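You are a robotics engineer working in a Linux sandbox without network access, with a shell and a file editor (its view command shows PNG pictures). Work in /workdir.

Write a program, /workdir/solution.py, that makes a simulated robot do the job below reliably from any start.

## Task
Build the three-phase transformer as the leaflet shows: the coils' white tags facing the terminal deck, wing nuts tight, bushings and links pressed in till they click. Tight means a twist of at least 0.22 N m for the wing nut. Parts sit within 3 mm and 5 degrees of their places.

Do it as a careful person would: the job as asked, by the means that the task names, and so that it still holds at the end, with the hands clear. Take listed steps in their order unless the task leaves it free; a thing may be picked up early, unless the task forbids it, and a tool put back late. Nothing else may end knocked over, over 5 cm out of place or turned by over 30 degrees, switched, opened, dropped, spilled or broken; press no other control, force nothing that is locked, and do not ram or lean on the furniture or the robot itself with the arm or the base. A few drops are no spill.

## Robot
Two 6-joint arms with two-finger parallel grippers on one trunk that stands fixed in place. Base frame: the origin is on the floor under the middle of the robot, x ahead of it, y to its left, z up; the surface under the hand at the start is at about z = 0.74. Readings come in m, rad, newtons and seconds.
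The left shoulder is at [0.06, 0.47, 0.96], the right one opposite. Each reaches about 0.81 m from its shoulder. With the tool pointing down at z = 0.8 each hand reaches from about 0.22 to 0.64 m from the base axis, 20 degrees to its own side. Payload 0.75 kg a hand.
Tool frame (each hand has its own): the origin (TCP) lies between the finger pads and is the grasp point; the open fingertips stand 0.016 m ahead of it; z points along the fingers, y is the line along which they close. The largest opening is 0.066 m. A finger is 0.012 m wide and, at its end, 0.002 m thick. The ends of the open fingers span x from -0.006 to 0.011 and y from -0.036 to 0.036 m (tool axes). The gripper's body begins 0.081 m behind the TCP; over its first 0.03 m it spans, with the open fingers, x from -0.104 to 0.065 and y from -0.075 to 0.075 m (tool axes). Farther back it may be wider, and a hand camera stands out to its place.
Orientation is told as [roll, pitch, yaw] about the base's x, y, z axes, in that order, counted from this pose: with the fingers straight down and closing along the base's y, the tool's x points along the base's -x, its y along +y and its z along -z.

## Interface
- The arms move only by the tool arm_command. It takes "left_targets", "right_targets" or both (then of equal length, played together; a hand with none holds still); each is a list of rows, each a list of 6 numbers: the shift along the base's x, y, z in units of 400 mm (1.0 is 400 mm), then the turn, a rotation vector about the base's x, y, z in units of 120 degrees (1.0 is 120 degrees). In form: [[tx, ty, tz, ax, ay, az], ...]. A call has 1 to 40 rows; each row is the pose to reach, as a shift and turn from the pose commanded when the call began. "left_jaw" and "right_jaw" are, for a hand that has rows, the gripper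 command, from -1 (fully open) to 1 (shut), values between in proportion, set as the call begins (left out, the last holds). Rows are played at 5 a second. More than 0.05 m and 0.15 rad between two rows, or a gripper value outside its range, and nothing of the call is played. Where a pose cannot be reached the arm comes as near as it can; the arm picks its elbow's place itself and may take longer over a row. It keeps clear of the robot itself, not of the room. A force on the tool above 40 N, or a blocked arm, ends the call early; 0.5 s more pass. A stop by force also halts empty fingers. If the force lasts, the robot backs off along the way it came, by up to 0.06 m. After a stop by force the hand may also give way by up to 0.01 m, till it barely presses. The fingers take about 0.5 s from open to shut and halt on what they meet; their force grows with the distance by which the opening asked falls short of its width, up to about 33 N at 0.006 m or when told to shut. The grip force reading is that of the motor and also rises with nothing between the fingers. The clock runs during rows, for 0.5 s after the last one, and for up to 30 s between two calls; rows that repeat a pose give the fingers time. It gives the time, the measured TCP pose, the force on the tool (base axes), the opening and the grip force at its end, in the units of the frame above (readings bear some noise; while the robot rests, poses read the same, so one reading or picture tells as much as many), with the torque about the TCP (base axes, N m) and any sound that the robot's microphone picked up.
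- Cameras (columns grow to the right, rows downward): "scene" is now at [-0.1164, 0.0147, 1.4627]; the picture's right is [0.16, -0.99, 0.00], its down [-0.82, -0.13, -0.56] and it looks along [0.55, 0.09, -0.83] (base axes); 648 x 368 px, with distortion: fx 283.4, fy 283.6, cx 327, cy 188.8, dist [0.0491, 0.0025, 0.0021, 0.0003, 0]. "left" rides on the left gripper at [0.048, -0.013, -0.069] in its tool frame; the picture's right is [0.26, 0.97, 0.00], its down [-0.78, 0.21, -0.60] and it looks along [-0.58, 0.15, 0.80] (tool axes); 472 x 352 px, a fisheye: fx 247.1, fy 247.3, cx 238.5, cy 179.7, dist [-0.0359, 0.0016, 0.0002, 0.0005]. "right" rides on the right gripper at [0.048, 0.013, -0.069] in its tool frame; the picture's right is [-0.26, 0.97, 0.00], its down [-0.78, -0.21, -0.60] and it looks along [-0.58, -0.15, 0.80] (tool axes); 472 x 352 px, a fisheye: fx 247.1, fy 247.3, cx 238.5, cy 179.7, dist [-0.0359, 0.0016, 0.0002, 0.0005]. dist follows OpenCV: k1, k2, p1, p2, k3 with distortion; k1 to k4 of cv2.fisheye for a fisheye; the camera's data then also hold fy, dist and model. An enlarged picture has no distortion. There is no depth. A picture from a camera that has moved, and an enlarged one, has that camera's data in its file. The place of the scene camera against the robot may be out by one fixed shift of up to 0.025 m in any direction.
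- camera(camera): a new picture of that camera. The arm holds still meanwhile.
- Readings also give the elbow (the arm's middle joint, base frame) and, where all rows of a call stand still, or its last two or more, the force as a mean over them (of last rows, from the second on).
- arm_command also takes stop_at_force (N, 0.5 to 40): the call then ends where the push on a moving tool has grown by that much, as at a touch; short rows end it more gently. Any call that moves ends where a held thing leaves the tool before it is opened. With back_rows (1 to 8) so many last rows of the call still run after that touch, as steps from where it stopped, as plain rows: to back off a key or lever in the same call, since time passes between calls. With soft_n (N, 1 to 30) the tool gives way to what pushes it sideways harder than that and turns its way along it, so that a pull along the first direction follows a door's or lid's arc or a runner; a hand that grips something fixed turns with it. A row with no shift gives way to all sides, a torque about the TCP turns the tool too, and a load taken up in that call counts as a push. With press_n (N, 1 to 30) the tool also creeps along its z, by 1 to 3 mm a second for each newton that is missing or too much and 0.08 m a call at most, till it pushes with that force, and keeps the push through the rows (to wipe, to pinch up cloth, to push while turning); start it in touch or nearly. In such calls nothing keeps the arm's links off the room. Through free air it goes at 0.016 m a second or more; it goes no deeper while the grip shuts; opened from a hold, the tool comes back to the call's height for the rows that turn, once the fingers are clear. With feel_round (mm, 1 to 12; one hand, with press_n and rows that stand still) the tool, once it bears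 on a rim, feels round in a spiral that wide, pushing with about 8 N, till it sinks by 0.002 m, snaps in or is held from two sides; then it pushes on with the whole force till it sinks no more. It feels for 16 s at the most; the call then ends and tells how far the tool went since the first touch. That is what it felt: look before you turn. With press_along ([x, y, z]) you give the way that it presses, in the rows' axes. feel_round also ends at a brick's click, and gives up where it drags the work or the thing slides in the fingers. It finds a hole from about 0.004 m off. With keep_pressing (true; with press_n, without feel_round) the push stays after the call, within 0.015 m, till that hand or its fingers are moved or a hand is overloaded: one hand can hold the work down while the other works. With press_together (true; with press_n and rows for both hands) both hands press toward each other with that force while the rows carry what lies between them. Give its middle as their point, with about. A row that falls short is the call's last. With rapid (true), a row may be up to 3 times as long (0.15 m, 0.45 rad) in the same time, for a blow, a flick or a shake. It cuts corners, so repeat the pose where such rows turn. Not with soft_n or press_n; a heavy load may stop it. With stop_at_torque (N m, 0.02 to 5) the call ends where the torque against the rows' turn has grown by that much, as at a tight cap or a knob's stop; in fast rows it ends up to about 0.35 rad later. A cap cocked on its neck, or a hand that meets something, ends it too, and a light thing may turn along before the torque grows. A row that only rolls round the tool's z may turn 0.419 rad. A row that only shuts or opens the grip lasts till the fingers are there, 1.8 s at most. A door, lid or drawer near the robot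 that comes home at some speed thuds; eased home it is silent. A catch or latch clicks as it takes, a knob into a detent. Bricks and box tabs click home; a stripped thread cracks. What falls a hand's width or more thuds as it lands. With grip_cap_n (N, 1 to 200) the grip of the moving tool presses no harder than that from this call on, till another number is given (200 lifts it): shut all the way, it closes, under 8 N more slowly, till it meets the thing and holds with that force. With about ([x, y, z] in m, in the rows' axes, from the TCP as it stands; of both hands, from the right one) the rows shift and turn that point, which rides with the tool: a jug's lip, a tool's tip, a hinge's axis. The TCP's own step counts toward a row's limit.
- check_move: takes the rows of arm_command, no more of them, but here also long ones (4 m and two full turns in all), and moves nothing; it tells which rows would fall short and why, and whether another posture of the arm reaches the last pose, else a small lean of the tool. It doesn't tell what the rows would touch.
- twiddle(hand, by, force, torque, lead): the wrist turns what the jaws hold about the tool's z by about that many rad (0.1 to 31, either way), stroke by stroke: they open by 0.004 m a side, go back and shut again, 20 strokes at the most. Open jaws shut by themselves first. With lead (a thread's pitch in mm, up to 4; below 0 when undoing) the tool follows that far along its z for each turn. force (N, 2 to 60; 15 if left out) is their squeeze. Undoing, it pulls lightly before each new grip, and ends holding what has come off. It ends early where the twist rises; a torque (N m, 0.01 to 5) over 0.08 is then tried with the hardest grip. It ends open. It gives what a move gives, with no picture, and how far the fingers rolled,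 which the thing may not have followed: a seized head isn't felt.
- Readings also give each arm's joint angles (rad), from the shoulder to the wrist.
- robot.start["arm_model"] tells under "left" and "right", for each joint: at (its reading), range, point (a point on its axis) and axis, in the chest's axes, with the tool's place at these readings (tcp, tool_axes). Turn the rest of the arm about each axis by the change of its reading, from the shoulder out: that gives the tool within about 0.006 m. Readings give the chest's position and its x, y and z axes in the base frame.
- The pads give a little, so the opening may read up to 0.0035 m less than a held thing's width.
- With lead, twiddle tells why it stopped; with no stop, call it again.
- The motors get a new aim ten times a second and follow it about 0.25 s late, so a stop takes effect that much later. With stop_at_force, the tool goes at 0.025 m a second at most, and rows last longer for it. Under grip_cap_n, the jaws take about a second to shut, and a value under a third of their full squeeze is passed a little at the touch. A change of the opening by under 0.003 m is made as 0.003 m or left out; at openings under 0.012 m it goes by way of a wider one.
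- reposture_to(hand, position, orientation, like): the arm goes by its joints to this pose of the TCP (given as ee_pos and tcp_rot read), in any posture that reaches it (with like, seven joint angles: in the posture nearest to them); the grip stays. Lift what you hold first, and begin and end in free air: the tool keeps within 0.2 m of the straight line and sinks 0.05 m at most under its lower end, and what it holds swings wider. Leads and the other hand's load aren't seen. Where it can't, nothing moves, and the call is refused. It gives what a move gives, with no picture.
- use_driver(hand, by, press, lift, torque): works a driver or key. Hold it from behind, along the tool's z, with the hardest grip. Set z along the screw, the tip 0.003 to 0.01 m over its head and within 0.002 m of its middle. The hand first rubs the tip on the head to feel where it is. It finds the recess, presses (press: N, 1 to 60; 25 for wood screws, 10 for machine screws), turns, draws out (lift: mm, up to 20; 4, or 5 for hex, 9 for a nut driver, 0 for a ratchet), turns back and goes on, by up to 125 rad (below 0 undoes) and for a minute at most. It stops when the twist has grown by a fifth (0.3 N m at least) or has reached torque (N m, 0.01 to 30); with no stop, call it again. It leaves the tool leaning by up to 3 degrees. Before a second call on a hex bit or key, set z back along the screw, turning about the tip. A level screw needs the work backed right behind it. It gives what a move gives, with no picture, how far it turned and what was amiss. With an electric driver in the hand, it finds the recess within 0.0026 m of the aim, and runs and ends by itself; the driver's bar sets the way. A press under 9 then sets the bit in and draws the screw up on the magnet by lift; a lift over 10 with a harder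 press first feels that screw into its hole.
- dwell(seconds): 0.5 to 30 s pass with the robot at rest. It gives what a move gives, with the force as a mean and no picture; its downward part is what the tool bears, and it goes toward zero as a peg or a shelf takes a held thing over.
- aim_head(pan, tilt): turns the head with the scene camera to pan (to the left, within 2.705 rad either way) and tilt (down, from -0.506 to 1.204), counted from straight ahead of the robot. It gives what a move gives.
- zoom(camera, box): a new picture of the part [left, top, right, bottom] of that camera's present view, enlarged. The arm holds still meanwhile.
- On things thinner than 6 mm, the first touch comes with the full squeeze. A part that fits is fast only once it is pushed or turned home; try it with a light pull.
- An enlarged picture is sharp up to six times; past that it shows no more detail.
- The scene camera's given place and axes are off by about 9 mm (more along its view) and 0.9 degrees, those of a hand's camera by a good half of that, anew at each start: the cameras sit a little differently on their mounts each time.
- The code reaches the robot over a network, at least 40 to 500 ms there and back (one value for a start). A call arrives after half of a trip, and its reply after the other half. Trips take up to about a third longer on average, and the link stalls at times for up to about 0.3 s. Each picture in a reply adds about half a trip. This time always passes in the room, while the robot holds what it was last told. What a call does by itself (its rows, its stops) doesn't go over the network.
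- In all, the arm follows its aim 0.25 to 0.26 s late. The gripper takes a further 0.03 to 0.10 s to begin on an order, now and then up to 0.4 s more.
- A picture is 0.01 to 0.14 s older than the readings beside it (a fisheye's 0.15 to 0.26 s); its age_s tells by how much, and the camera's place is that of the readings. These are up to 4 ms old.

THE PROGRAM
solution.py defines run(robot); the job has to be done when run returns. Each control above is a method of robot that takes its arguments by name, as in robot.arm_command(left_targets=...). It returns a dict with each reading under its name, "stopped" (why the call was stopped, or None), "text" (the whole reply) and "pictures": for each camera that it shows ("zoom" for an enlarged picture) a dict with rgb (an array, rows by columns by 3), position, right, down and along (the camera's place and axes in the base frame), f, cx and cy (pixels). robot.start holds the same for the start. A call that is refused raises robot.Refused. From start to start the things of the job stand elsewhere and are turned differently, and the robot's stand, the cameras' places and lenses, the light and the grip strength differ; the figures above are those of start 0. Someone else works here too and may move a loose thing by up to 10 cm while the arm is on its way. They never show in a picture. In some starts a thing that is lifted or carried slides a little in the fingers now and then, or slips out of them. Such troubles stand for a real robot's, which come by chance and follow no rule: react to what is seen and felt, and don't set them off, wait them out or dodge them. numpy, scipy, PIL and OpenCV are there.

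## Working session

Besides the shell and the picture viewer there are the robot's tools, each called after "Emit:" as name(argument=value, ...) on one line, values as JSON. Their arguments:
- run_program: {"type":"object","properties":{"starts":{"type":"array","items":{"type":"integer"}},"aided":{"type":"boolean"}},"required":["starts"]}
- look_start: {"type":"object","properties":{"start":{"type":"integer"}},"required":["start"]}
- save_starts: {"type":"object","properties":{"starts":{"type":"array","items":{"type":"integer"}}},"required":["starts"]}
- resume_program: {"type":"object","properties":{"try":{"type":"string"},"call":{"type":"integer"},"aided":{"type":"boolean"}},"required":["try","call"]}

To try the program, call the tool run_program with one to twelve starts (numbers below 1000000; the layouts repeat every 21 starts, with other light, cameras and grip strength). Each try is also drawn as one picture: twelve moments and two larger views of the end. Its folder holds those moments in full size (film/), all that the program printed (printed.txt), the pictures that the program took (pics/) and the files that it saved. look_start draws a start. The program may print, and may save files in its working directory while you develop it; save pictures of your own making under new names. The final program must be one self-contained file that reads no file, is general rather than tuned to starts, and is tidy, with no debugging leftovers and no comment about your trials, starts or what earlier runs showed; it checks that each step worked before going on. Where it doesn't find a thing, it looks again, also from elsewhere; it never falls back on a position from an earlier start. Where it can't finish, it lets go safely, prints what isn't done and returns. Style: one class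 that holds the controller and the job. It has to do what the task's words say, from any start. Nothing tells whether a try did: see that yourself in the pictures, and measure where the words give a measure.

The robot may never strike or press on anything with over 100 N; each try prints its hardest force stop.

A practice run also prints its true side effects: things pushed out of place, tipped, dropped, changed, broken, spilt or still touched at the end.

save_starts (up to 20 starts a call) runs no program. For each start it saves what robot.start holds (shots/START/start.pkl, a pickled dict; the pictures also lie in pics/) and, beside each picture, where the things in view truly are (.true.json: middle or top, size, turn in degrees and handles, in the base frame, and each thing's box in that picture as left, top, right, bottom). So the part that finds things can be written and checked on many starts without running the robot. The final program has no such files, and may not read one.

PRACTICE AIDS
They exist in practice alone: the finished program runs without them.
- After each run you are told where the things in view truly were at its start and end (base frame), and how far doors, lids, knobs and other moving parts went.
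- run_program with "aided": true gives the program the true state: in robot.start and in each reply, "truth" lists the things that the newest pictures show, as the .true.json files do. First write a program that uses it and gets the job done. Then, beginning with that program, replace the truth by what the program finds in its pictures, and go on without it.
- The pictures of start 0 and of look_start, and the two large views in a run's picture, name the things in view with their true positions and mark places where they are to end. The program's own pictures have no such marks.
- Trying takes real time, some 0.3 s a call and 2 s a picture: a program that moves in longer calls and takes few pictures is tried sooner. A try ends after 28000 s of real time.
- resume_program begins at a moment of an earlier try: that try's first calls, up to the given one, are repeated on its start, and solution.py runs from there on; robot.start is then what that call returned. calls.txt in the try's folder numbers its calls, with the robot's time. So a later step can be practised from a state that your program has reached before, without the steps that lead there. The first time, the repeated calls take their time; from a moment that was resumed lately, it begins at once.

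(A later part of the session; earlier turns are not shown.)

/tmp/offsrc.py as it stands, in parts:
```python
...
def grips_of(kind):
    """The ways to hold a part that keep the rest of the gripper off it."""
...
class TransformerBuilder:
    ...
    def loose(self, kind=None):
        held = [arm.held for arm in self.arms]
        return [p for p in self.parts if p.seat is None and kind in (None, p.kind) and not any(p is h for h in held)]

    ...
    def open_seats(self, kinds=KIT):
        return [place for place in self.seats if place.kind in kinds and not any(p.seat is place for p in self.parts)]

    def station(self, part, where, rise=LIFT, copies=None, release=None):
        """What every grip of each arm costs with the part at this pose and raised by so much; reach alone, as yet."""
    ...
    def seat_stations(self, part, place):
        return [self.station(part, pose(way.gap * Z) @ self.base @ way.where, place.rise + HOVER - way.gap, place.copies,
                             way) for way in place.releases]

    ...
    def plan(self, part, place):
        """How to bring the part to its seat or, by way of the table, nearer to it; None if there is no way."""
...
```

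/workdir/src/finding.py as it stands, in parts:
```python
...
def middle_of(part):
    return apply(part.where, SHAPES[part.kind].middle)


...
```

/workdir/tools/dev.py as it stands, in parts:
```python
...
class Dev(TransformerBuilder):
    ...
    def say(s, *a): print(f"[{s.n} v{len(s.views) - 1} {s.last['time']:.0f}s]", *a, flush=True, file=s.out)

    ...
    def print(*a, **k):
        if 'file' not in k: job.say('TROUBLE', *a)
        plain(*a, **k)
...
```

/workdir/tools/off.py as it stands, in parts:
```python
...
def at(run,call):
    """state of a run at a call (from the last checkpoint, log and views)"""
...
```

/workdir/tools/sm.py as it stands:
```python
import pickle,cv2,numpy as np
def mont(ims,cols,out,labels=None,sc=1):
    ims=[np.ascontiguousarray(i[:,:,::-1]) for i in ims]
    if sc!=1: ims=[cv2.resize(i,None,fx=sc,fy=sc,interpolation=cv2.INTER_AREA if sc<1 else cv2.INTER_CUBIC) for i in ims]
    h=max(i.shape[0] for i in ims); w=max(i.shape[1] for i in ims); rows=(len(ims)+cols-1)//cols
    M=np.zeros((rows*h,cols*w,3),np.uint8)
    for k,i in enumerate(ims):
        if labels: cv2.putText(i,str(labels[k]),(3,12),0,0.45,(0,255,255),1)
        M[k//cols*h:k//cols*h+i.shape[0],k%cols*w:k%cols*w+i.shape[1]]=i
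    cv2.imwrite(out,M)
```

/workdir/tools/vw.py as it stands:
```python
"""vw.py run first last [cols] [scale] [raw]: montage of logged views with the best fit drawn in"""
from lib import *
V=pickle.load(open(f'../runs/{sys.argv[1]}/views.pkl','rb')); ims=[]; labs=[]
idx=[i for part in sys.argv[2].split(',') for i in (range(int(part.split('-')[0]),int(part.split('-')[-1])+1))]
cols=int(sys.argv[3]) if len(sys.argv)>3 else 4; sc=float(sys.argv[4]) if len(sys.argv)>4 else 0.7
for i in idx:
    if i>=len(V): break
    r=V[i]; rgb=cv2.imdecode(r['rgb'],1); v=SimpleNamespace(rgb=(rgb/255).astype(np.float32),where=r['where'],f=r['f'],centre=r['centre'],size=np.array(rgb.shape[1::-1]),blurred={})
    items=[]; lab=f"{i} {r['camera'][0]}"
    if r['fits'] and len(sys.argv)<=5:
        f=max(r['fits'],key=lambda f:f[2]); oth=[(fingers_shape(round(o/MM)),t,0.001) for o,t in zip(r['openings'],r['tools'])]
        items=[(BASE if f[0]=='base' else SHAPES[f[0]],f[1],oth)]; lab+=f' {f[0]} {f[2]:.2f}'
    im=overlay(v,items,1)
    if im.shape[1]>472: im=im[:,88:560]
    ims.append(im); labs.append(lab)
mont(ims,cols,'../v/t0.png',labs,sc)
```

Emit:
run_program(starts=[2,4,8,0], aided=true)

```text
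start 2: the program ran to its end; ended at 2078 s after 1115 calls; force stops 1, the hardest at 40 N; side effects: none; picture: runs/025_start2/film.png
truly, at the start (base frame, m): end ring middle [0.254, 0.412, 0.745], turned 14.0 degrees; inner coil middle [0.513, 0.624, 0.772], turned 136.0 degrees; yellow outer coil middle [0.762, 0.409, 0.768], turned -120.0 degrees; end ring middle [0.31, 0.283, 0.745], turned 43.0 degrees; inner coil middle [0.405, 0.143, 0.772], turned 143.0 degrees; green outer coil middle [0.59, 0.442, 0.768], turned 127.0 degrees; end ring middle [0.362, 0.513, 0.745], turned -23.0 degrees; inner coil middle [0.554, 0.556, 0.772], turned -4.0 degrees; red outer coil middle [0.493, 0.304, 0.768], turned 40.0 degrees; top yoke middle [0.633, -0.092, 0.75], turned -98.0 degrees; plug-in bushing middle [0.318, 0.204, 0.753], turned -167.0 degrees; plug-in bushing middle [0.583, -0.348, 0.753], turned -163.0 degrees; plug-in bushing middle [0.286, -0.21, 0.753], turned -140.0 degrees; wing nut middle [0.441, -0.036, 0.748], turned 96.0 degrees; star link middle [0.375, -0.221, 0.747], turned -137.0 degrees; wing nut middle [0.533, -0.133, 0.748], turned -43.0 degrees
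truly, at the end (base frame, m): end ring middle [0.57, 0.052, 0.779], turned 43.0 degrees; inner coil middle [0.57, 0.052, 0.817], turned 1.0 degrees; yellow outer coil middle [0.571, 0.188, 0.813], turned -89.0 degrees; end ring middle [0.57, 0.12, 0.779], turned 133.0 degrees; inner coil middle [0.57, 0.12, 0.817], turned 38.0 degrees; green outer coil middle [0.571, 0.121, 0.813], turned -91.0 degrees; end ring middle [0.57, 0.188, 0.779], turned 5.0 degrees; inner coil middle [0.571, 0.188, 0.817], turned -48.0 degrees; red outer coil middle [0.57, 0.051, 0.813], turned -90.0 degrees; top yoke middle [0.57, 0.119, 0.862], turned -90.0 degrees; plug-in bushing middle [0.506, 0.12, 0.789], turned -150.0 degrees; plug-in bushing middle [0.506, 0.052, 0.789], turned 4.0 degrees; plug-in bushing middle [0.506, 0.188, 0.789], turned 106.0 degrees; wing nut middle [0.57, 0.188, 0.884], turned -7.0 degrees; star link middle [0.472, 0.154, 0.78], turned 90.0 degrees; wing nut middle [0.57, 0.052, 0.884], turned 83.0 degrees
yoke: the part does not lie as it was left
nut: the grip is not sound
The transformer is built.

start 4: the program ran to its end; ended at 3168 s after 1549 calls; force stops 2, the hardest at 58 N; side effects: none; picture: runs/025_start4/film.png
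truly, at the start (base frame, m): end ring middle [0.44, 0.094, 0.745], turned -150.0 degrees; inner coil middle [0.453, -0.081, 0.772], turned 79.0 degrees; yellow outer coil middle [0.673, 0.218, 0.768], turned -146.0 degrees; end ring middle [0.315, 0.119, 0.745], turned 127.0 degrees; inner coil middle [0.452, 0.333, 0.772], turned -89.0 degrees; green outer coil middle [0.588, 0.452, 0.768], turned -163.0 degrees; end ring middle [0.571, 0.243, 0.745], turned -138.0 degrees; inner coil middle [0.528, 0.146, 0.772], turned -151.0 degrees; red outer coil middle [0.447, -0.003, 0.768], turned 103.0 degrees; top yoke middle [0.694, -0.216, 0.75], turned 100.0 degrees; plug-in bushing middle [0.527, -0.257, 0.753], turned 136.0 degrees; plug-in bushing middle [0.547, -0.499, 0.753], turned 86.0 degrees; plug-in bushing middle [0.475, -0.181, 0.753], turned -65.0 degrees; wing nut middle [0.615, -0.324, 0.748], turned -141.0 degrees; star link middle [0.458, -0.438, 0.747], turned 19.0 degrees; wing nut middle [0.403, -0.307, 0.748], turned 117.0 degrees
truly, at the end (base frame, m): end ring middle [0.621, -0.098, 0.779], turned -45.0 degrees; inner coil middle [0.621, -0.03, 0.817], turned -25.0 degrees; yellow outer coil middle [0.621, 0.038, 0.813], turned -90.0 degrees; end ring middle [0.62, -0.03, 0.779], turned 35.0 degrees; inner coil middle [0.621, 0.038, 0.817], turned 12.0 degrees; green outer coil middle [0.621, -0.031, 0.813], turned -90.0 degrees; end ring middle [0.621, 0.038, 0.779], turned -95.0 degrees; inner coil middle [0.62, -0.098, 0.817], turned 43.0 degrees; red outer coil middle [0.62, -0.098, 0.813], turned -90.0 degrees; top yoke middle [0.62, -0.03, 0.862], turned -90.0 degrees; plug-in bushing middle [0.556, 0.038, 0.789], turned -175.0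 degrees; plug-in bushing middle [0.556, -0.03, 0.789], turned -132.0 degrees; plug-in bushing middle [0.556, -0.098, 0.789], turned -150.0 degrees; wing nut middle [0.62, -0.098, 0.884], turned 130.0 degrees; star link middle [0.522, 0.004, 0.78], turned 90.0 degrees; wing nut middle [0.62, 0.038, 0.884], turned 136.0 degrees
yoke: the part does not lie as it was left
nut: the part is not where it was seen
nut: the part is not where it was seen
nut: the part is not where it was seen
yellow: the part does not sit right
The transformer is built.

start 8: the program ran to its end; ended at 1875 s after 960 calls; force stops 0; side effects: none; picture: runs/025_start8/film.png
truly, at the start (base frame, m): end ring middle [0.531, 0.27, 0.745], turned -25.0 degrees; inner coil middle [0.602, 0.36, 0.772], turned -166.0 degrees; yellow outer coil middle [0.393, 0.134, 0.768], turned 34.0 degrees; end ring middle [0.634, 0.166, 0.745], turned -54.0 degrees; inner coil middle [0.342, 0.288, 0.772], turned 168.0 degrees; green outer coil middle [0.739, 0.407, 0.768], turned -174.0 degrees; end ring middle [0.283, 0.378, 0.745], turned 90.0 degrees; inner coil middle [0.384, 0.217, 0.772], turned 30.0 degrees; red outer coil middle [0.637, 0.274, 0.768], turned -115.0 degrees; top yoke middle [0.731, -0.291, 0.75], turned 123.0 degrees; plug-in bushing middle [0.598, -0.333, 0.753], turned 25.0 degrees; plug-in bushing middle [0.382, -0.004, 0.753], turned -149.0 degrees; plug-in bushing middle [0.613, -0.403, 0.753], turned -141.0 degrees; wing nut middle [0.512, -0.159, 0.748], turned -91.0 degrees; star link middle [0.629, -0.055, 0.747], turned 73.0 degrees; wing nut middle [0.456, -0.231, 0.748], turned 122.0 degrees
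truly, at the end (base frame, m): end ring middle [0.57, 0.019, 0.779], turned -102.0 degrees; inner coil middle [0.57, -0.049, 0.817], turned -104.0 degrees; yellow outer coil middle [0.569, 0.087, 0.813], turned -89.0 degrees; end ring middle [0.57, -0.049, 0.779], turned 128.0 degrees; inner coil middle [0.57, 0.021, 0.817], turned 15.0 degrees; green outer coil middle [0.569, 0.02, 0.813], turned -90.0 degrees; end ring middle [0.57, 0.088, 0.779], turned 137.0 degrees; inner coil middle [0.569, 0.088, 0.817], turned 149.0 degrees; red outer coil middle [0.571, -0.05, 0.813], turned -88.0 degrees; top yoke middle [0.57, 0.019, 0.862], turned 90.0 degrees; plug-in bushing middle [0.506, 0.02, 0.789], turned -166.0 degrees; plug-in bushing middle [0.506, 0.088, 0.789], turned -150.0 degrees; plug-in bushing middle [0.506, -0.048, 0.789], turned -179.0 degrees; wing nut middle [0.57, -0.048, 0.884], turned 18.0 degrees; wing nut middle [0.57, 0.088, 0.884], turned 107.0 degrees; star link middle [0.472, 0.054, 0.78], turned 90.0 degrees
ring: the part is not where it was seen
yoke: the part does not lie as it was left
yoke: the part does not lie as it was left
link: the part does not lie as it was left
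link: the part does not lie as it was left
link: no part is within reach
link: no part is within reach
Not done: link

start 0: the program ran to its end; ended at 2127 s after 937 calls; force stops 0; side effects: none; picture: runs/025_start0/film.png
truly, at the start (base frame, m): end ring middle [0.421, 0.236, 0.745], turned 22.0 degrees; inner coil middle [0.503, 0.188, 0.772], turned 63.0 degrees; yellow outer coil middle [0.601, 0.123, 0.768], turned -165.0 degrees; end ring middle [0.351, 0.111, 0.745], turned 70.0 degrees; inner coil middle [0.625, 0.268, 0.772], turned 170.0 degrees; green outer coil middle [0.544, 0.402, 0.768], turned -27.0 degrees; end ring middle [0.505, 0.278, 0.745], turned -84.0 degrees; inner coil middle [0.452, 0.415, 0.772], turned -179.0 degrees; red outer coil middle [0.641, -0.012, 0.768], turned 44.0 degrees; top yoke middle [0.526, -0.48, 0.75], turned 83.0 degrees; plug-in bushing middle [0.629, -0.204, 0.753], turned -85.0 degrees; plug-in bushing middle [0.537, -0.317, 0.753], turned 82.0 degrees; plug-in bushing middle [0.37, -0.125, 0.753], turned 18.0 degrees; wing nut middle [0.623, -0.274, 0.748], turned -82.0 degrees; star link middle [0.598, -0.411, 0.747], turned -17.0 degrees; wing nut middle [0.362, -0.442, 0.748], turned -126.0 degrees
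truly, at the end (base frame, m): end ring middle [0.57, -0.013, 0.779], turned -131.0 degrees; inner coil middle [0.57, -0.012, 0.817], turned -59.0 degrees; yellow outer coil middle [0.57, -0.012, 0.813], turned -90.0 degrees; end ring middle [0.57, -0.08, 0.779], turned -35.0 degrees; inner coil middle [0.57, -0.148, 0.817], turned 141.0 degrees; green outer coil middle [0.569, -0.08, 0.813], turned -90.0 degrees; end ring middle [0.569, -0.148, 0.779], turned -174.0 degrees; inner coil middle [0.569, -0.08, 0.817], turned 3.0 degrees; red outer coil middle [0.641, -0.012, 0.768], turned 44.0 degrees; top yoke middle [0.57, -0.08, 0.862], turned 89.0 degrees; plug-in bushing middle [0.506, -0.148, 0.789], turned 135.0 degrees; plug-in bushing middle [0.506, -0.08, 0.789], turned 167.0 degrees; plug-in bushing middle [0.506, -0.012, 0.789], turned 166.0 degrees; wing nut middle [0.57, -0.012, 0.884], turned 54.0 degrees; star link middle [0.472, -0.046, 0.78], turned 90.0 degrees; wing nut middle [0.57, -0.148, 0.884], turned 124.0 degrees
yellow: the part slipped out of the fingers
red: no part is within reach
red: no part is within reach
red: no part is within reach
red: no part is within reach
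Not done: red
```

```bash
cd /workdir && python tools/rep.py 25 | cut -c1-330
```

```text
025_start0 rin ok rin ok v rin ok v inn ok inn ok v inn ok v gre ok yel [313:the held thing left the tool; ] 
  <313 v98 TROUBLE yellow: the part slipped out of the fingers> yel ok Sred Sred Sred Rred 
  <369 v118 TROUBLE red: no part is within reach> 
  <380 v126 TROUBLE red: no part is within reach> Sred Sred 
  <396 v137 TROUBLE red: no part is within reach> 
  <407 v145 TROUBLE red: no part is within reach> 
  <415 v153 GAVE UP red dev: enough tries> ok ok yok ok nut [527:the held thing left the tool; ] [576:the held thing left the tool; ] [592:the held thing left the tool; ] [616:the held thing left the tool; ] ok nut ok bus ok bus ok v bus ok lin ok lin ok ok ok ok ok ok ok ok 
  <937 v266 TROUBLE Not done: red> | 2123s real 2033
025_start2 rin ok rin ok rin ok inn ok inn ok inn ok v gre ok Ryel yel ok red ok ok ok ok Syok Syok Syok 
  <375 v116 TROUBLE yoke: the part does not lie as it was left> Syok v yok ok v v nut [578:the force on the tool passed its limit at 40 N (] ok Rnut Rnut Rnut Rnut Rnut Rnut 
  <759 v202 TROUBLE nut: the grip is not sound> nut ok bus ok v bus ok bus ok v lin ok v lin ok ok ok ok ok ok ok ok ok 
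  <1115 v289 TROUBLE The transformer is built.> | 2072s real 1970
025_start4 rin ok rin ok v rin ok inn ok inn ok v inn ok gre ok yel ok v red ok ok ok ok Syok Syok 
  <360 v113 TROUBLE yoke: the part does not lie as it was left> Syok Syok Syok Syok Syok yok ok nut ok nut 
  <677 v190 TROUBLE nut: the part is not where it was seen> nut Rnut Rnut Rnut Rnut 
  <732 v211 TROUBLE nut: the part is not where it was seen> nut Rnut Rnut Rnut Rnut Rnut Rnut Rnut 
  <853 v252 TROUBLE nut: the part is not where it was seen> nut [1003:the held thing left the tool; ] [1090:the held thing left the tool; ] [1093:the force on the tool passed its limit at 43 N (] [1098:the force on the tool passed its limit at 58 N (] [1120:the held thing left the tool; ] [1179:the held thing left the tool; ] ok
  <1507 v361 INSPECT yellow False 0.78 [ 0.1 -0.2  2.5] [-0.  -0.1 -0.2] [('TRUE', [622, 38, 813], -90.0, 0)]> yel 
  <1520 v365 INSPECT yellow False 0.76 [ 0.1 -0.8  2.7] [-0.  -0.1  0. ] [('TRUE', [622, 37, 813], -90.0, 0)]> 
  <1520 v365 TROUBLE yellow: the part does not sit right> 
  <1529 v374 INSPECT yellow False 0.76 [ 0.3 -0.8  2.5] [ 0.  -0.   0.1] [('TRUE', [622, 37, 813], -90.0, 0)]> yel ok ok ok ok ok ok ok 
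  <1549 v384 TROUBLE The transformer is built.> | 3161s real 2786
025_start8 
  <58 v25 SURVEY missing ['link']> 
  <61 v26 SEARCH 1 missing []> rin ok rin 
  <86 v33 TROUBLE ring: the part is not where it was seen> rin ok v rin ok inn ok inn ok inn ok v gre ok yel ok red ok ok ok ok Syok Syok Syok 
  <379 v120 TROUBLE yoke: the part does not lie as it was left> Syok 
  <403 v131 TROUBLE yoke: the part does not lie as it was left> yok ok nut ok nut ok bus ok bus ok bus ok v lin ok Slin 
  <875 v240 TROUBLE link: the part does not lie as it was left> 
  <886 v248 SURVEY missing ['link']> 
  <887 v249 INSPECT link False 0.13 [0. 0. 0.] [0. 0. 0.] []> 
  <895 v257 SURVEY missing ['link']> 
  <898 v258 SEARCH 1 missing []> Slin 
  <911 v261 TROUBLE link: the part does not lie as it was left> 
  <922 v269 SURVEY missing ['link']> 
  <923 v270 INSPECT link False 0.13 [0. 0. 0.] [0. 0. 0.] []> 
  <931 v278 SURVEY missing ['link']> 
  <934 v279 SEARCH 1 missing []> 
  <934 v279 TROUBLE link: no part is within reach> 
  <945 v287 TROUBLE link: no part is within reach> 
  <953 v295 GAVE UP link dev: enough tries> ok ok ok ok ok ok ok 
  <960 v302 TROUBLE Not done: link> | 1862s real 1745
```

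View /workdir/runs/025_start4/film.png

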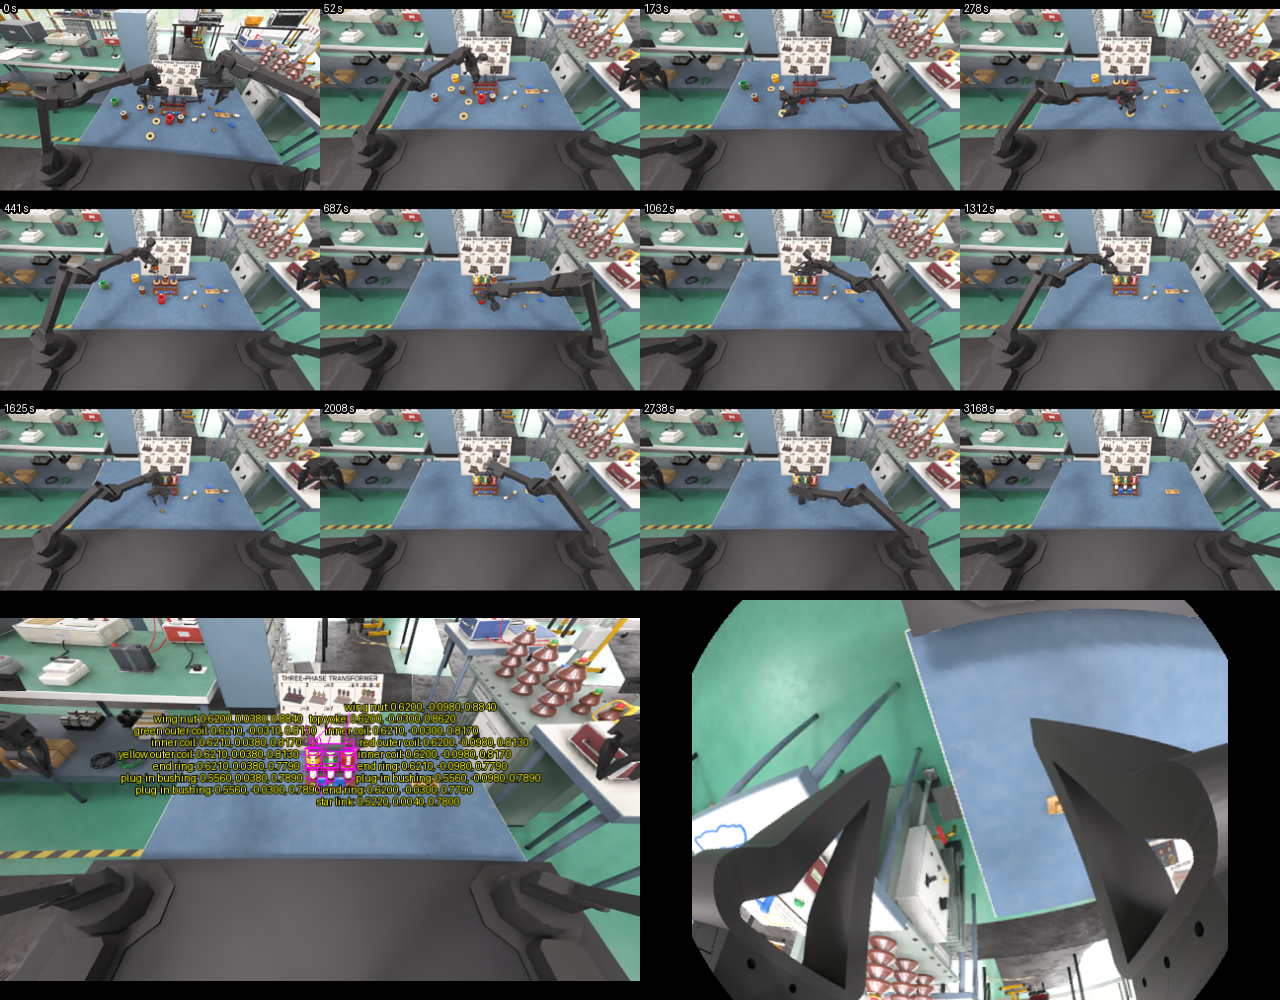

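```bash
cd /workdir && cat > tools/sy.sh <<'E'
#!/bin/bash
# sy.sh run_start from to [grep -v pattern]
awk -F'[][ ]' -v a=$2 -v b=$3 '{ if ($2>=a && $2<=b) print }' /workdir/runs/$1/say.txt | grep -vE "${4:-NOTHING}" | sed -E 's/ +/ /g; s/\[ /[/g; s/ \]/]/g; s/\. / /g; s/\.\]/]/g' | cut -c1-${5:-170}
E
chmod +x tools/sy.sh; tools/sy.sh 025_start0 335 400
```

```text
[336 v110 706s] load True 0.68 4 [0 -0 -0] [-0 0 0.1]
[337 v110 709s] glide True err [-1.9 1.2 -3.5] [1 5 4] F [1 -1 -2] w 57.1
[338 v111 709s] load True 0.71 4 [-0.1 -0 0.1] [0.1 -0.1 0]
[339 v112 709s] seat 0.76/277 [-1.7 0.3 -2] [-0.2 -0.1 -0.2]
[340 v112 711s] glide True err [-1.5 1.8 -3.2] [11 9 3] F [-4 4 -0] w 57.1
[341 v112 712s] glide True err [1.7 -3.2 3.9] [-12 -7 -0] F [-5 5 -2] w 57.1
[342 v112 713s] glide True err [-0.5 -0.1 -4.4] [6 5 -4] F [2 -1 -2] w 57.1
[343 v112 714s] glide True err [1.4 -0 3.6] [-2 -2 -4] F [-1 -0 -2] w 57.1
[343 v112 714s] press from 60.6
[344 v112 716s] push 3 [0.4 1 57] [-4 2 0] F [0 -2 -2] w 57.1
[346 v112 718s] press True to 56.6
[347 v112 720s] glide True err [1.5 0.6 4.1] [-7 -4 1] F [0 -0 -1] w 57.1
[347 v112 720s] press from 20.1
[348 v112 722s] push 3 [0.5 0.5 18.5] [-2 -3 -1] F [0 -0 -2] w 57.1
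[350 v112 724s] press True to 17.0
[352 v112 727s] glide True err [1 -1.4 5.6] [-5 -9 1] F [4 -6 -2] w 65.9
[355 v113 738s] INSPECT yellow True 0.85 [0.3 0.3 -0.1] [-0.2 0.4 -0.3] [('TRUE', [570, -12, 813], -90.0, 0)]
[355 v113 738s] MOVE red left slide 5.7 [641 -18 769] h-54t68 [0 150 0] w6 gain 0.15
[358 v114 766s] part red 0.54/194 [-2.3 1.3 -1] [1.7 -0.6 -0]
[359 v114 769s] glide True err [0.3 1.3 -0.2] [-2 3 2] F [-3 3 2] w 6.4
[360 v115 769s] part red 0.52/199 [-3.5 1.5 1.2] [-2.6 3.3 -120]
[360 v115 769s] MOVE red left slide 5.0 [636 -15 769] h-62t50F [0 150 0] w6 gain 0.19
[363 v116 805s] part red 0.65/144 [1.2 -2.2 -2.7] [4.4 -3.6 119.7]
[363 v116 805s] MOVE red left slide 5.7 [637 -18 770] h-58t67 [0 150 0] w9 gain 0.14
[366 v117 836s] part red 0.49/223 [0.6 1.1 -1.2] [-3.5 3.5 -115.9]
[366 v117 836s] MOVE red left rough 9.7 [637 -17 769] h-57t63F h-132t63F [381 0 741] w24 a0 M13.0/12.2
[369 v118 869s] part red 0.79/166 [-0.4 -2.1 -3] [0.3 -3 116.6]
[369 v118 869s] TROUBLE red: no part is within reach
[371 v118 903s] glide True err [-1.1 -2.3 1.1] [-5 5 -3] F [4 -3 -4] w 49.0
[380 v126 910s] SURVEY missing []
[380 v126 910s] TROUBLE red: no part is within reach
[388 v134 910s] SURVEY missing []
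[388 v134 910s] MOVE red left slide 5.8 [637 -19 768] h-58t63 [0 150 0] w7 gain 0.14
[391 v135 973s] part red 0.53/199 [2.2 1.3 -0.2] [1.3 0.8 0]
[392 v135 975s] glide True err [1.1 3.1 -0.1] [3 3 6] F [-5 4 2] w 8.0
[393 v136 975s] part red 0.43/229 [-1.1 0.1 0.4] [-1.6 3.4 -118]
[393 v136 975s] MOVE red left slide 4.9 [638 -17 769] h-56t59 [0 150 0] w6 gain 0.14
[396 v137 998s] part red 0.53/225 [0.5 -0.6 -1.1] [0.5 -0 16.4]
[396 v137 998s] TROUBLE red: no part is within reach
[398 v137 1032s] glide True err [-1 -0 -1.9] [-1 -1 2] F [4 -2 -3] w 21.6
```

```bash
cd /workdir && tools/sy.sh 025_start2 340 400 "glide"; echo; tools/sy.sh 025_start8 345 410 "glide"; echo;  tools/sy.sh 025_start4 335 440 "glide"
```

```text
[340 v108 617s] part yoke 0.74/244 [-0 -1.2 1.3] [-0.2 0.2 -0.1]
[342 v109 619s] part yoke 0.75/222 [0 0.5 0.3] [0 0.1 0]
[350 v110 636s] part yoke 0.68/239 [1.4 11 1.6] [1.3 -0.2 0]
[350 v110 636s] MOVE yoke right slide 4.0 [627 -197 752] h54t26F [34 -126 0] w15 gain 0.14
[353 v111 645s] part yoke 0.81/92 [-0.4 6 0.3] [-0.2 -0 -0.8]
[355 v112 647s] part yoke 0.74/78 [0.3 0.1 -0.2] [-0.4 0 -0]
[362 v113 662s] part yoke 0.81/96 [-0.1 8.8 0.7] [0.2 -0 -3.3]
[362 v113 662s] MOVE yoke right slide 0.5 [643 -270 751] h72t35F [-130 -75 0] w16 gain 0.35
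[365 v114 666s] part yoke 0.78/145 [0.3 0.2 0.3] [0.5 -0.1 -0.1]
[367 v115 668s] part yoke 0.77/133 [0.2 -1.1 -0.2] [-0.1 -0.1 0.1]
[375 v116 684s] part yoke 0.23/135 [19.1 4.5 0.5] [0.4 -0.9 2.2]
[375 v116 684s] TROUBLE yoke: the part does not lie as it was left
[386 v124 694s] SURVEY missing []
[386 v124 694s] MOVE yoke right slide 1.7 [578 -307 751] h5t9 [-36 -135 0] w43 gain 0.18
[389 v125 713s] part yoke 0.76/244 [-0.3 -1 1.7] [-0.2 0.4 -0.4]
[391 v126 715s] part yoke 0.74/216 [-0.1 -0 -0.4] [-0.2 0.1 -0]
[398 v127 730s] part yoke 0.74/227 [9 7.4 0.5] [-0.1 0.1 -3.6]
[398 v127 730s] MOVE yoke right relay 8.6 [548 -413 751] h73t55 h90t55 [340 0 740] w24 a0 M11.3/12.2

[346 v113 685s] part yoke 0.78/244 [-0.5 0.2 -0.4] [-0.1 0.1 -0.1]
[353 v114 700s] part yoke 0.80/244 [3.8 4.8 0.6] [0.1 0.1 -2.8]
[353 v114 700s] MOVE yoke right slide 2.3 [693 -370 751] h34t24 [-0 -140 0] w43 gain 0.14
[356 v115 705s] part yoke 0.79/244 [0.5 -0.1 1.6] [-0.2 0.2 -0.1]
[358 v116 706s] part yoke 0.76/242 [0 0.2 0.3] [0.1 -0.1 0.2]
[366 v117 723s] part yoke 0.78/244 [5.4 3.3 0.6] [-0 -0.2 -4.9]
[366 v117 723s] MOVE yoke right slide 2.4 [695 -454 751] h32t20F [-75 -130 0] w37 gain 0.13
[369 v118 733s] part yoke 0.84/170 [1.1 0.1 2] [0.7 0.3 0.2]
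[371 v119 734s] part yoke 0.82/150 [-0.3 0.1 0.3] [-1 -0.1 0.2]
[379 v120 751s] part yoke 0.33/157 [13 6.8 0.1] [0.2 0.3 -13.5]
[379 v120 751s] TROUBLE yoke: the part does not lie as it was left
[390 v128 760s] SURVEY missing []
[390 v128 760s] MOVE yoke right slide 2.5 [640 -551 751] h21t18 [-121 70 0] w42 gain 0.12
[393 v129 774s] part yoke 0.65/243 [0.4 0.6 1.9] [-0.1 0.1 -0.2]
[395 v130 776s] part yoke 0.62/235 [-0.4 0.3 -0.1] [-0.3 -0 -0.2]
[403 v131 792s] part yoke 0.15/234 [10.4 -14.1 1] [-0.4 -0 -10.3]
[403 v131 792s] TROUBLE yoke: the part does not lie as it was left

[335 v107 758s] INSPECT red True 0.79 [0.3 0.1 1.1] [0.3 0.2 -0.2] [('TRUE', [620, -98, 813], -90.0, 0)]
[335 v107 758s] MOVE yoke right slide 3.2 [694 -217 751] h6t33 [-25 -43 0] w39 gain 0.07
[338 v108 776s] part yoke 0.78/244 [-0.9 -1.4 1.5] [-0.4 0.1 -0.4]
[340 v109 778s] part yoke 0.76/244 [-0.3 0.1 0.2] [0 0.1 0]
[347 v110 792s] part yoke 0.78/244 [10.2 11.8 0.1] [0.2 0 -5]
[347 v110 792s] MOVE yoke right slide 2.7 [674 -231 751] h3t29 [-0 -150 0] w43 gain 0.11
[350 v111 796s] part yoke 0.78/244 [0.2 -0.2 1.8] [-0.2 -0.1 -0.2]
[352 v112 799s] part yoke 0.75/235 [0 0.2 0.1] [0.2 0.1 0.1]
[360 v113 818s] part yoke 0.35/204 [21.1 11 1.1] [0.1 -0.1 1.2]
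[360 v113 818s] TROUBLE yoke: the part does not lie as it was left
[371 v121 828s] SURVEY missing []
[371 v121 828s] MOVE yoke right slide 2.3 [675 -285 751] h33t27F [-0 -150 0] w32 gain 0.15
[374 v122 847s] part yoke 0.87/118 [-1.9 -0.4 1.9] [0.1 -0.3 -0.3]
[376 v123 850s] part yoke 0.82/100 [-0 -0 0.7] [-0.4 -0.1 -0.1]
[384 v124 869s] part yoke 0.87/129 [6.4 10.4 -0] [-0 -1 -3.1]
[384 v124 869s] MOVE yoke right slide 2.4 [672 -384 751] h-2t30 [-36 -135 0] w13 gain 0.18
[387 v125 879s] part yoke 0.77/244 [0.4 -0.9 1.4] [0.1 1.4 0.1]
[389 v126 882s] part yoke 0.76/244 [0.2 -0.2 0.1] [0.1 0.1 0.1]
[396 v127 900s] part yoke 0.79/244 [12.2 14.4 0.4] [0.2 -0.1 -1.6]
[396 v127 900s] MOVE yoke right slide 1.8 [644 -471 751] h11t12 [-36 -135 0] w44 gain 0.18
[399 v128 905s] part yoke 0.71/244 [0.2 0.5 2.6] [-0.5 0.2 -0.3]
[401 v129 908s] part yoke 0.67/227 [0.1 0.3 0] [-0.3 0.1 -0.1]
[408 v130 926s] part yoke 0.68/211 [9.7 8.7 0.2] [0.3 -0 -6]
[408 v130 926s] MOVE yoke right slide 2.7 [623 -567 751] h8t7 [-49 -49 0] w41 gain 0.10
[411 v131 931s] part yoke 0.64/239 [0 0.2 2.3] [-0 0.1 0]
[413 v132 934s] part yoke 0.60/222 [0.2 0.1 -0.4] [-0.4 0.1 -0.1]
[420 v133 948s] part yoke 0.64/194 [9.5 0.3 0.8] [0.3 -0.1 -7.3]
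[420 v133 948s] MOVE yoke right slide 2.8 [592 -591 751] h-35t18F [-78 -45 0] w39 gain 0.10
[423 v134 958s] part yoke 0.87/115 [-0.4 1.4 2.1] [0.3 -0.2 0]
[425 v135 960s] part yoke 0.82/106 [0.1 0.2 0.6] [0.5 -0.2 -0]
[432 v136 975s] part yoke 0.86/124 [22.8 6.4 -1.7] [0.1 -3.9 15.4]
[432 v136 975s] MOVE yoke right seat d25 L20 17.9 [538 -617 753] h-83t44 h71t48 [621 -31 877] w24 a0 M11.5/12.2
[436 v137 988s] part yoke 0.73/198 [-2.1 0.6 0.3] [-0.9 2.2 -0]
[438 v138 990s] part yoke 0.68/198 [-0.4 -0.4 0.2] [-0.2 1.2 -0.1]
[440 v138 994s] shut w 23.8 g 33.0 T [-0.08 0.17 -0.06]
```

```bash
cd /workdir/tools && python vw.py 025_start0 114-118,135-137 4 0.8; ./sy.sh 025_start2 500 600 "glide|push"; ./sy.sh 025_start2 715 775 "glide|push"
```

```text
[501 v160 918s] shut w 32.3 g 32.8 T [0.04 -0.04 -0.08]
[502 v160 919s] robot: arm_command ['stopped in row 3 (left hand): the torque grew by the amount asked; the commanded pose is now the measured one'] stopped in row 3 (lef
[554 v160 980s] stroke 156 twist 0.35 calls 54
[555 v161 980s] nut True 0.86 yaw 1 z 6.3 [('TRUE', [570, 188, 889], -179.0, 0)]
[557 v161 986s] shut w 14.9 g 33.0 T [-0.15 0 -0.05]
[559 v161 996s] stroke 126 twist 0.15 calls 3
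[560 v162 996s] nut True 0.8 yaw 49 z 5.9 [('TRUE', [570, 188, 889], 49.0, 0)]
[562 v162 1004s] shut w 11.6 g 33.1 T [0.02 0.01 0.08]
[563 v162 1005s] robot: arm_command ['stopped in row 5 (left hand): the torque grew by the amount asked; the commanded pose is now the measured one'] stopped in row 5 (le
[578 v162 1022s] robot: arm_command ['stopped in row 3 (left hand): the force on the tool passed its limit at 40 N (the readings are from after the stop); the commanded p
[579 v162 1024s] stroke 156 twist 0.32 calls 18
[580 v163 1024s] nut True 0.74 yaw 12 z 6.1 [('TRUE', [570, 188, 889], 12.0, 0)]
[582 v163 1028s] shut w 14.9 g 32.9 T [-0.04 -0.01 -0.06]
[584 v163 1036s] stroke 138 twist 0.1 calls 3
[585 v164 1036s] nut True 0.85 yaw 66 z 5.6 [('TRUE', [570, 188, 889], -114.0, 0)]
[587 v164 1043s] shut w 13.9 g 33.0 T [-0.08 -0.19 -0.07]
[589 v164 1051s] stroke 156 twist 0.09 calls 3
[590 v165 1051s] nut True 0.77 yaw 92 z 5.2 [('TRUE', [570, 188, 888], 92.0, 0)]
[592 v165 1058s] shut w 14.9 g 33.6 T [-0.07 -0.07 -0.06]
[594 v165 1067s] stroke 156 twist 0.11 calls 3
[595 v166 1067s] nut True 0.75 yaw 101 z 4.5 [('TRUE', [570, 188, 888], -79.0, 0)]
[597 v166 1074s] shut w 14.9 g 32.6 T [-0.08 -0.04 -0.07]
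[599 v166 1085s] stroke 156 twist 0.09 calls 3
[600 v167 1085s] nut True 0.75 yaw 100 z 3.9 [('TRUE', [570, 188, 887], 100.0, 0)]
[718 v190 1325s] part nut 0.53/107 [-1.3 -0.5 -1.5] [-0.1 0.1 -0.5]
[718 v190 1325s] MOVE nut left rough 0.2 [358 -1 748] h-115t9 h65t9 [370 45 748] w36 a0 M9.8/12.2
[721 v191 1330s] part nut 0.66/107 [-0.2 -0 -1.5] [0.3 0 -0.2]
[723 v192 1332s] part nut 0.64/108 [0.2 0.1 -0.2] [0.1 0.4 -0.3]
[725 v192 1335s] shut w 35.0 g 32.9 T [0.1 0.09 0.03]
[727 v193 1337s] load True 0.63 2 [-0.5 0.1 -0.8] [0.1 -0.5 -2.4]
[729 v194 1344s] load True 0.66 2 [-0 0 0] [-0.2 0.1 -0.2]
[734 v195 1350s] part nut 0.66/101 [0.6 1 -1.9] [-0.1 1.2 3.4]
[734 v195 1350s] MOVE nut left rough 0.1 [360 41 748] h113t6 h-157t6 [354 9 748] w36 a0 M9.7/12.2
[737 v196 1361s] part nut 0.67/113 [-3 -1 -2.2] [-0.6 -0 -2.8]
[739 v197 1362s] part nut 0.61/113 [-0 0.6 -0] [-0.3 -0.2 0.2]
[741 v197 1365s] shut w 35.3 g 33.1 T [-0.04 -0.1 -0.02]
[743 v198 1367s] load True 0.62 2 [0.9 0.1 -0.9] [0.2 2.1 1.6]
[745 v199 1371s] load True 0.62 2 [-0 0 0] [-0 -0.2 0]
[750 v200 1378s] part nut 0.69/113 [-0.6 -0.5 -2.1] [0.2 -1.4 0.4]
[750 v200 1378s] MOVE nut right rough 0.1 [359 1 748] h120t15 h-45t15 [388 -47 748] w36 a0 M9.6/12.2
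[754 v201 1397s] part nut 0.86/111 [0.8 1.5 -0.3] [0.8 1.3 -0.4]
[756 v202 1399s] part nut 0.78/105 [-0.4 -0.1 -0.4] [0.3 -0.1 -0.4]
[759 v202 1403s] shut w 0.0 g 22.9 T [0.06 -0.1 -0.02]
[759 v202 1403s] TROUBLE nut: the grip is not sound
[770 v210 1414s] SURVEY missing []
[770 v210 1414s] MOVE nut left seat d0 L0 2.7 [346 29 748] h175t15F h15t75 [576 52 873] w36 a0 M9.9/12.2
[773 v211 1426s] part nut 0.63/112 [0.9 1.1 -4.3] [-5.1 -0.8 -4.4]
[775 v212 1428s] part nut 0.65/109 [-0.2 -0.3 1.4] [-4.5 1.5 -1]
```

View /workdir/v/t0.png

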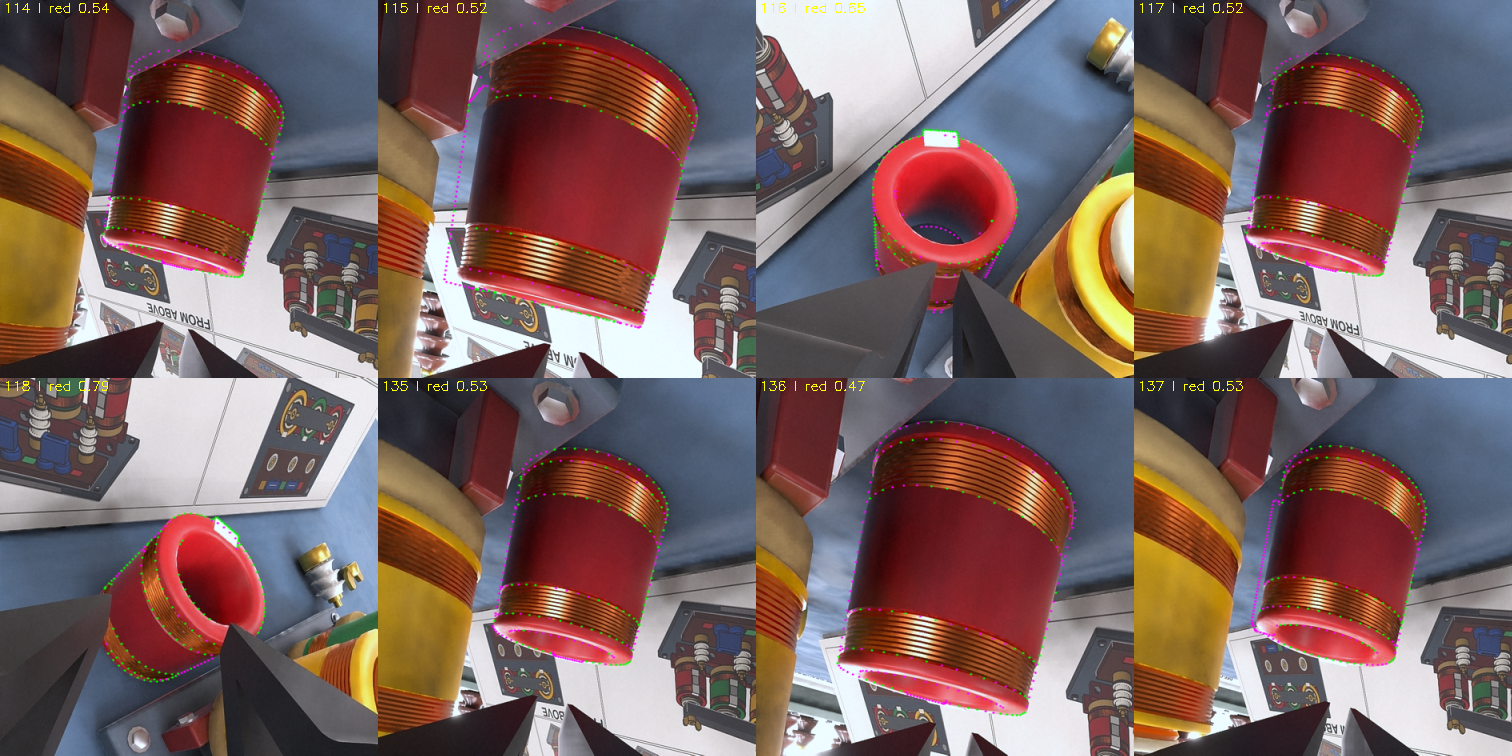

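```bash
cd /workdir/tools && ./sy.sh 025_start2 640 718 "glide|push|nut True|shut|stroke|load|part nut" ; ./sy.sh 025_start4 660 870 "glide|push|nut True|shut|stroke|load"; cat > t1.py <<'E'
from off import *
for run,n in (('025_start2',718),('025_start2',734),('025_start2',750)):
    s=at(run,n); p=s.loose('nut')[0]; place=s.open_seats(['nut'])[0]; print(p.where[2,:3], middle_of(p))
    st=s.station(p,p.where); g=s.seat_stations(p,place)[0]; G=grips_of('nut')
    for side in (0,1):
        print('start',st.least[side].round(1)); print('goal ',g.least[side].round(1))
    print(s.plan(p,place))
E
python t1.py | cut -c1-200
```

```text
[664 v173 1234s] robot: arm_command ['stopped in row 15 (left hand): the torque grew by the amount asked; the commanded pose is now the measured one'] stopped in row 15 (
[670 v175 1245s] MOVE nut left rough 0.2 [362 100 748] h28t2 h-62t2 [369 -6 748] w36 a0 M8.5/12.2
[686 v180 1273s] MOVE nut left rough 0.2 [359 -2 748] h148t0 h-167t0 [371 43 748] w30 a0 M10.0/12.2
[702 v185 1297s] MOVE nut left rough 0.2 [361 41 748] h45t3 h-120t3 [350 -5 748] w36 a0 M9.4/12.2
[718 v190 1325s] MOVE nut left rough 0.2 [358 -1 748] h-115t9 h65t9 [370 45 748] w36 a0 M9.8/12.2
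[674 v189 1505s] MOVE nut right seat d0 L0 2.6 [615 -325 748] h-52t45 h15t45F [620 -99 873] w36 a0 M9.8/12.2
[677 v190 1514s] part nut 0.01/107 [-0 0 -0] [-0 0 -0]
[677 v190 1514s] TROUBLE nut: the part is not where it was seen
[688 v198 1526s] SURVEY missing []
[688 v198 1526s] MOVE nut right seat d0 L0 2.7 [608 -259 748] h-20t35 h-15t55F [620 -99 873] w36 a0 M9.4/12.2
[691 v199 1541s] part nut 0.79/106 [-1 -2 1.4] [-7.9 2.7 -9.5]
[691 v199 1541s] MOVE nut right rough 0.1 [607 -261 748] h-44t7 h121t7 [392 7 748] w36 a0 M10.3/12.2
[694 v200 1547s] part nut 0.70/107 [0.6 -0.1 0.6] [0.1 0.1 -0.7]
[696 v201 1550s] part nut 0.66/109 [-0.7 0.2 1] [-1.3 0.3 -1.2]
[707 v204 1572s] part nut 0.49/108 [0.9 1.9 -0.9] [-0.2 -0.6 0.4]
[707 v204 1572s] MOVE nut left rough 0.1 [400 1 748] h-19t22F h-154t22F [371 1 748] w36 a0 M9.6/12.2
[711 v205 1594s] part nut 0.79/112 [0.1 0.6 -2] [-0.7 -0.7 -0.7]
[713 v206 1597s] part nut 0.72/112 [0 0.4 0.1] [1 0.6 0.7]
[725 v209 1621s] part nut 0.61/112 [-6.8 -2.8 -1.6] [1.2 0.4 -3.2]
[725 v209 1621s] MOVE nut left rough 0.2 [354 -3 748] h-117t4F h-117t4F [411 0 748] w36 a0 M9.8/12.2
[728 v210 1627s] part nut 0.46/112 [0.2 -0.3 -0.5] [1.3 -0.7 -12.3]
[728 v210 1627s] MOVE nut right rough 0.2 [354 -4 748] h7t14 h22t14 [411 1 748] w36 a0 M9.4/12.2
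[732 v211 1648s] part nut 0.34/102 [0.2 -1.2 -2.1] [1 -0.8 -3]
[732 v211 1648s] TROUBLE nut: the part is not where it was seen
[743 v219 1661s] SURVEY missing []
[743 v219 1661s] MOVE nut right seat d0 L0 2.6 [353 -5 748] h-12t35 h-15t55F [620 -99 873] w36 a0 M9.5/12.2
[746 v220 1678s] part nut 0.69/106 [0.2 -0.3 -1.9] [8.5 -1.7 6.4]
[748 v221 1680s] part nut 0.68/106 [-0.6 0 0.5] [2 -0.7 2.2]
[748 v221 1680s] MOVE nut left rough 0.2 [353 -5 748] h43t8F h13t8F [409 -6 748] w30 a0 M10.0/12.2
[753 v222 1704s] part nut 0.68/111 [-0.5 2.3 -1.8] [0.2 0.8 0.6]
[755 v223 1707s] part nut 0.72/109 [-0.1 0.4 0.6] [0.6 0.8 -0.2]
[766 v226 1724s] part nut 0.75/109 [0.2 0.1 -1.4] [0.4 0.3 -0.7]
[766 v226 1724s] MOVE nut right rough 0.1 [400 -1 748] h119t22F h104t22F [407 -68 748] w36 a0 M10.0/12.2
[770 v227 1745s] part nut 0.77/114 [0.1 -2.5 -0.9] [-0.5 -0.4 -0.3]
[772 v228 1747s] part nut 0.73/112 [0 0 -0.1] [-0.3 -0.2 -0.2]
[783 v231 1764s] part nut 0.55/111 [-1 1.2 -1.5] [0.5 1 1.7]
[783 v231 1764s] MOVE nut right rough 0.1 [398 -61 748] h-16t14 h149t14 [395 -10 748] w36 a0 M9.3/12.2
[786 v232 1770s] part nut 0.70/109 [0.1 -0.3 -0.6] [-0.3 -1.1 -1.4]
[788 v233 1773s] part nut 0.67/109 [-0 0.2 0.3] [-0.2 -0.4 -0]
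[799 v236 1795s] part nut 0.73/109 [1.8 1.3 -0.7] [-0 0.2 -0]
[799 v236 1795s] MOVE nut left rough 0.3 [402 -20 748] h-79t27F h-79t27F [395 -50 748] w36 a0 M9.6/12.2
[803 v237 1815s] part nut 0.83/102 [0.4 1.3 -1.5] [0.2 -0.6 1.1]
[805 v238 1818s] part nut 0.59/104 [-0 0.1 -0.8] [1 -0.5 -1]
[816 v241 1834s] part nut 0.87/102 [0.9 0 -1.3] [-1.1 -0 1.6]
[816 v241 1834s] MOVE nut right rough 0.1 [401 -60 748] h-180t6F h30t6F [409 -6 748] w36 a0 M9.7/12.2
[820 v242 1853s] part nut 0.79/107 [-2.2 -2.7 -1.1] [-0.9 -1 -0.1]
[822 v243 1856s] part nut 0.64/115 [-0.3 -0 -0] [0.1 0.2 -0.2]
[833 v246 1878s] part nut 0.82/104 [2.7 -0.4 -0.7] [0.5 0.9 -1.2]
[833 v246 1878s] MOVE nut right rough 0.2 [404 1 748] h125t16F h-85t16F [395 -50 748] w36 a0 M10.2/12.2
[836 v247 1889s] part nut 0.75/111 [-0.5 -2.2 -2] [-0.6 -0.7 -0.1]
[838 v248 1892s] part nut 0.69/111 [0.5 0.2 -0.1] [-0.7 -1 -0.3]
[850 v251 1915s] part nut 0.57/114 [2.7 -5.1 -1.2] [1.2 -0.2 7.6]
[850 v251 1915s] MOVE nut right rough 0.1 [402 -65 748] h-135t5F h90t5F [411 -2 748] w36 a0 M9.7/12.2
[853 v252 1921s] part nut 0.37/107 [-1 1 -2.6] [0.1 0.2 8.4]
[853 v252 1921s] TROUBLE nut: the part is not where it was seen
[864 v260 1933s] SURVEY missing []
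[864 v260 1933s] MOVE nut right seat d0 L0 2.6 [402 -65 748] h122t35 h-15t55F [620 -99 873] w36 a0 M9.2/12.2
[867 v261 1947s] part nut 0.45/106 [0.9 -0.1 0.2] [3.3 -4.5 5.8]
[869 v262 1949s] part nut 0.54/106 [-0.7 1.1 -0.9] [2.6 -3.6 -4]
[-0.202  0.979  0.002] [ 0.358 -0.001  0.748]
start [inf inf inf 0.2 0.1 0.1 0.  0.  0.  0.  0.  0.  0.  0.1 inf inf inf inf inf inf inf inf 0.1 0.  0.  0.  0.  0.  0.  0.  0.1 0.1 0.1 inf inf inf]
goal  [inf inf inf inf inf inf inf inf inf inf 0.2 0.1 0.1 0.  0.  0.7 inf inf inf inf 0.5 0.  0.  0.1 0.1 0.2 inf inf inf inf inf inf inf inf inf inf]
start [inf 0.5 0.4 0.3 0.2 0.1 0.  0.  0.  inf inf inf inf inf inf inf inf inf inf inf inf inf inf inf inf inf inf 0.  0.  0.  0.1 0.2 0.3 0.4 0.5 inf]
goal  [inf inf inf inf inf inf inf inf inf inf 0.3 0.1 0.1 0.7 inf inf inf inf inf inf inf inf 0.6 0.1 0.1 0.3 inf inf inf inf inf inf inf inf inf inf]
None
[-0.211  0.977  0.022] [0.36  0.041 0.748]
start [inf inf inf inf inf 0.3 0.  0.  0.  0.  0.  0.  0.  0.1 inf inf inf inf inf inf inf inf 0.2 0.  0.  0.  0.  0.  0.  0.  0.2 inf inf inf inf inf]
goal  [inf inf inf inf inf inf inf inf inf inf 0.2 0.1 0.1 0.  0.  0.7 inf inf inf inf 0.5 0.  0.  0.1 0.1 0.2 inf inf inf inf inf inf inf inf inf inf]
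start [inf inf inf inf inf inf inf inf 0.9 0.  0.  0.  inf 0.8 0.7 inf inf inf inf 0.5 0.5 0.5 0.8 inf 0.1 0.1 0.3 0.7 inf inf inf inf inf inf inf inf]
goal  [inf inf inf inf inf inf inf inf inf inf 0.3 0.1 0.1 0.7 inf inf inf inf inf inf inf inf 0.6 0.1 0.1 0.3 inf inf inf inf inf inf inf inf inf inf]
None
[-0.189  0.981  0.031] [0.359 0.001 0.748]
start [inf inf inf 1.1 1.  inf 0.2 0.4 inf inf inf inf inf inf inf inf inf inf inf inf inf inf inf inf inf inf 0.  0.  0.  0.1 inf 1.  1.1 inf inf inf]
goal  [inf inf inf inf inf inf inf inf inf inf 0.2 0.1 0.1 0.  0.  0.7 inf inf inf inf 0.5 0.  0.  0.1 0.1 0.2 inf inf inf inf inf inf inf inf inf inf]
start [inf inf inf inf inf inf inf inf inf 0.5 0.  0.  0.  0.1 0.1 0.1 0.4 inf inf inf 0.1 0.1 0.1 0.  0.  0.  0.3 inf inf inf inf inf inf inf inf inf]
goal  [inf inf inf inf inf inf inf inf inf inf 0.3 0.1 0.1 0.7 inf inf inf inf inf inf inf inf 0.6 0.1 0.1 0.3 inf inf inf inf inf inf inf inf inf inf]
None
```

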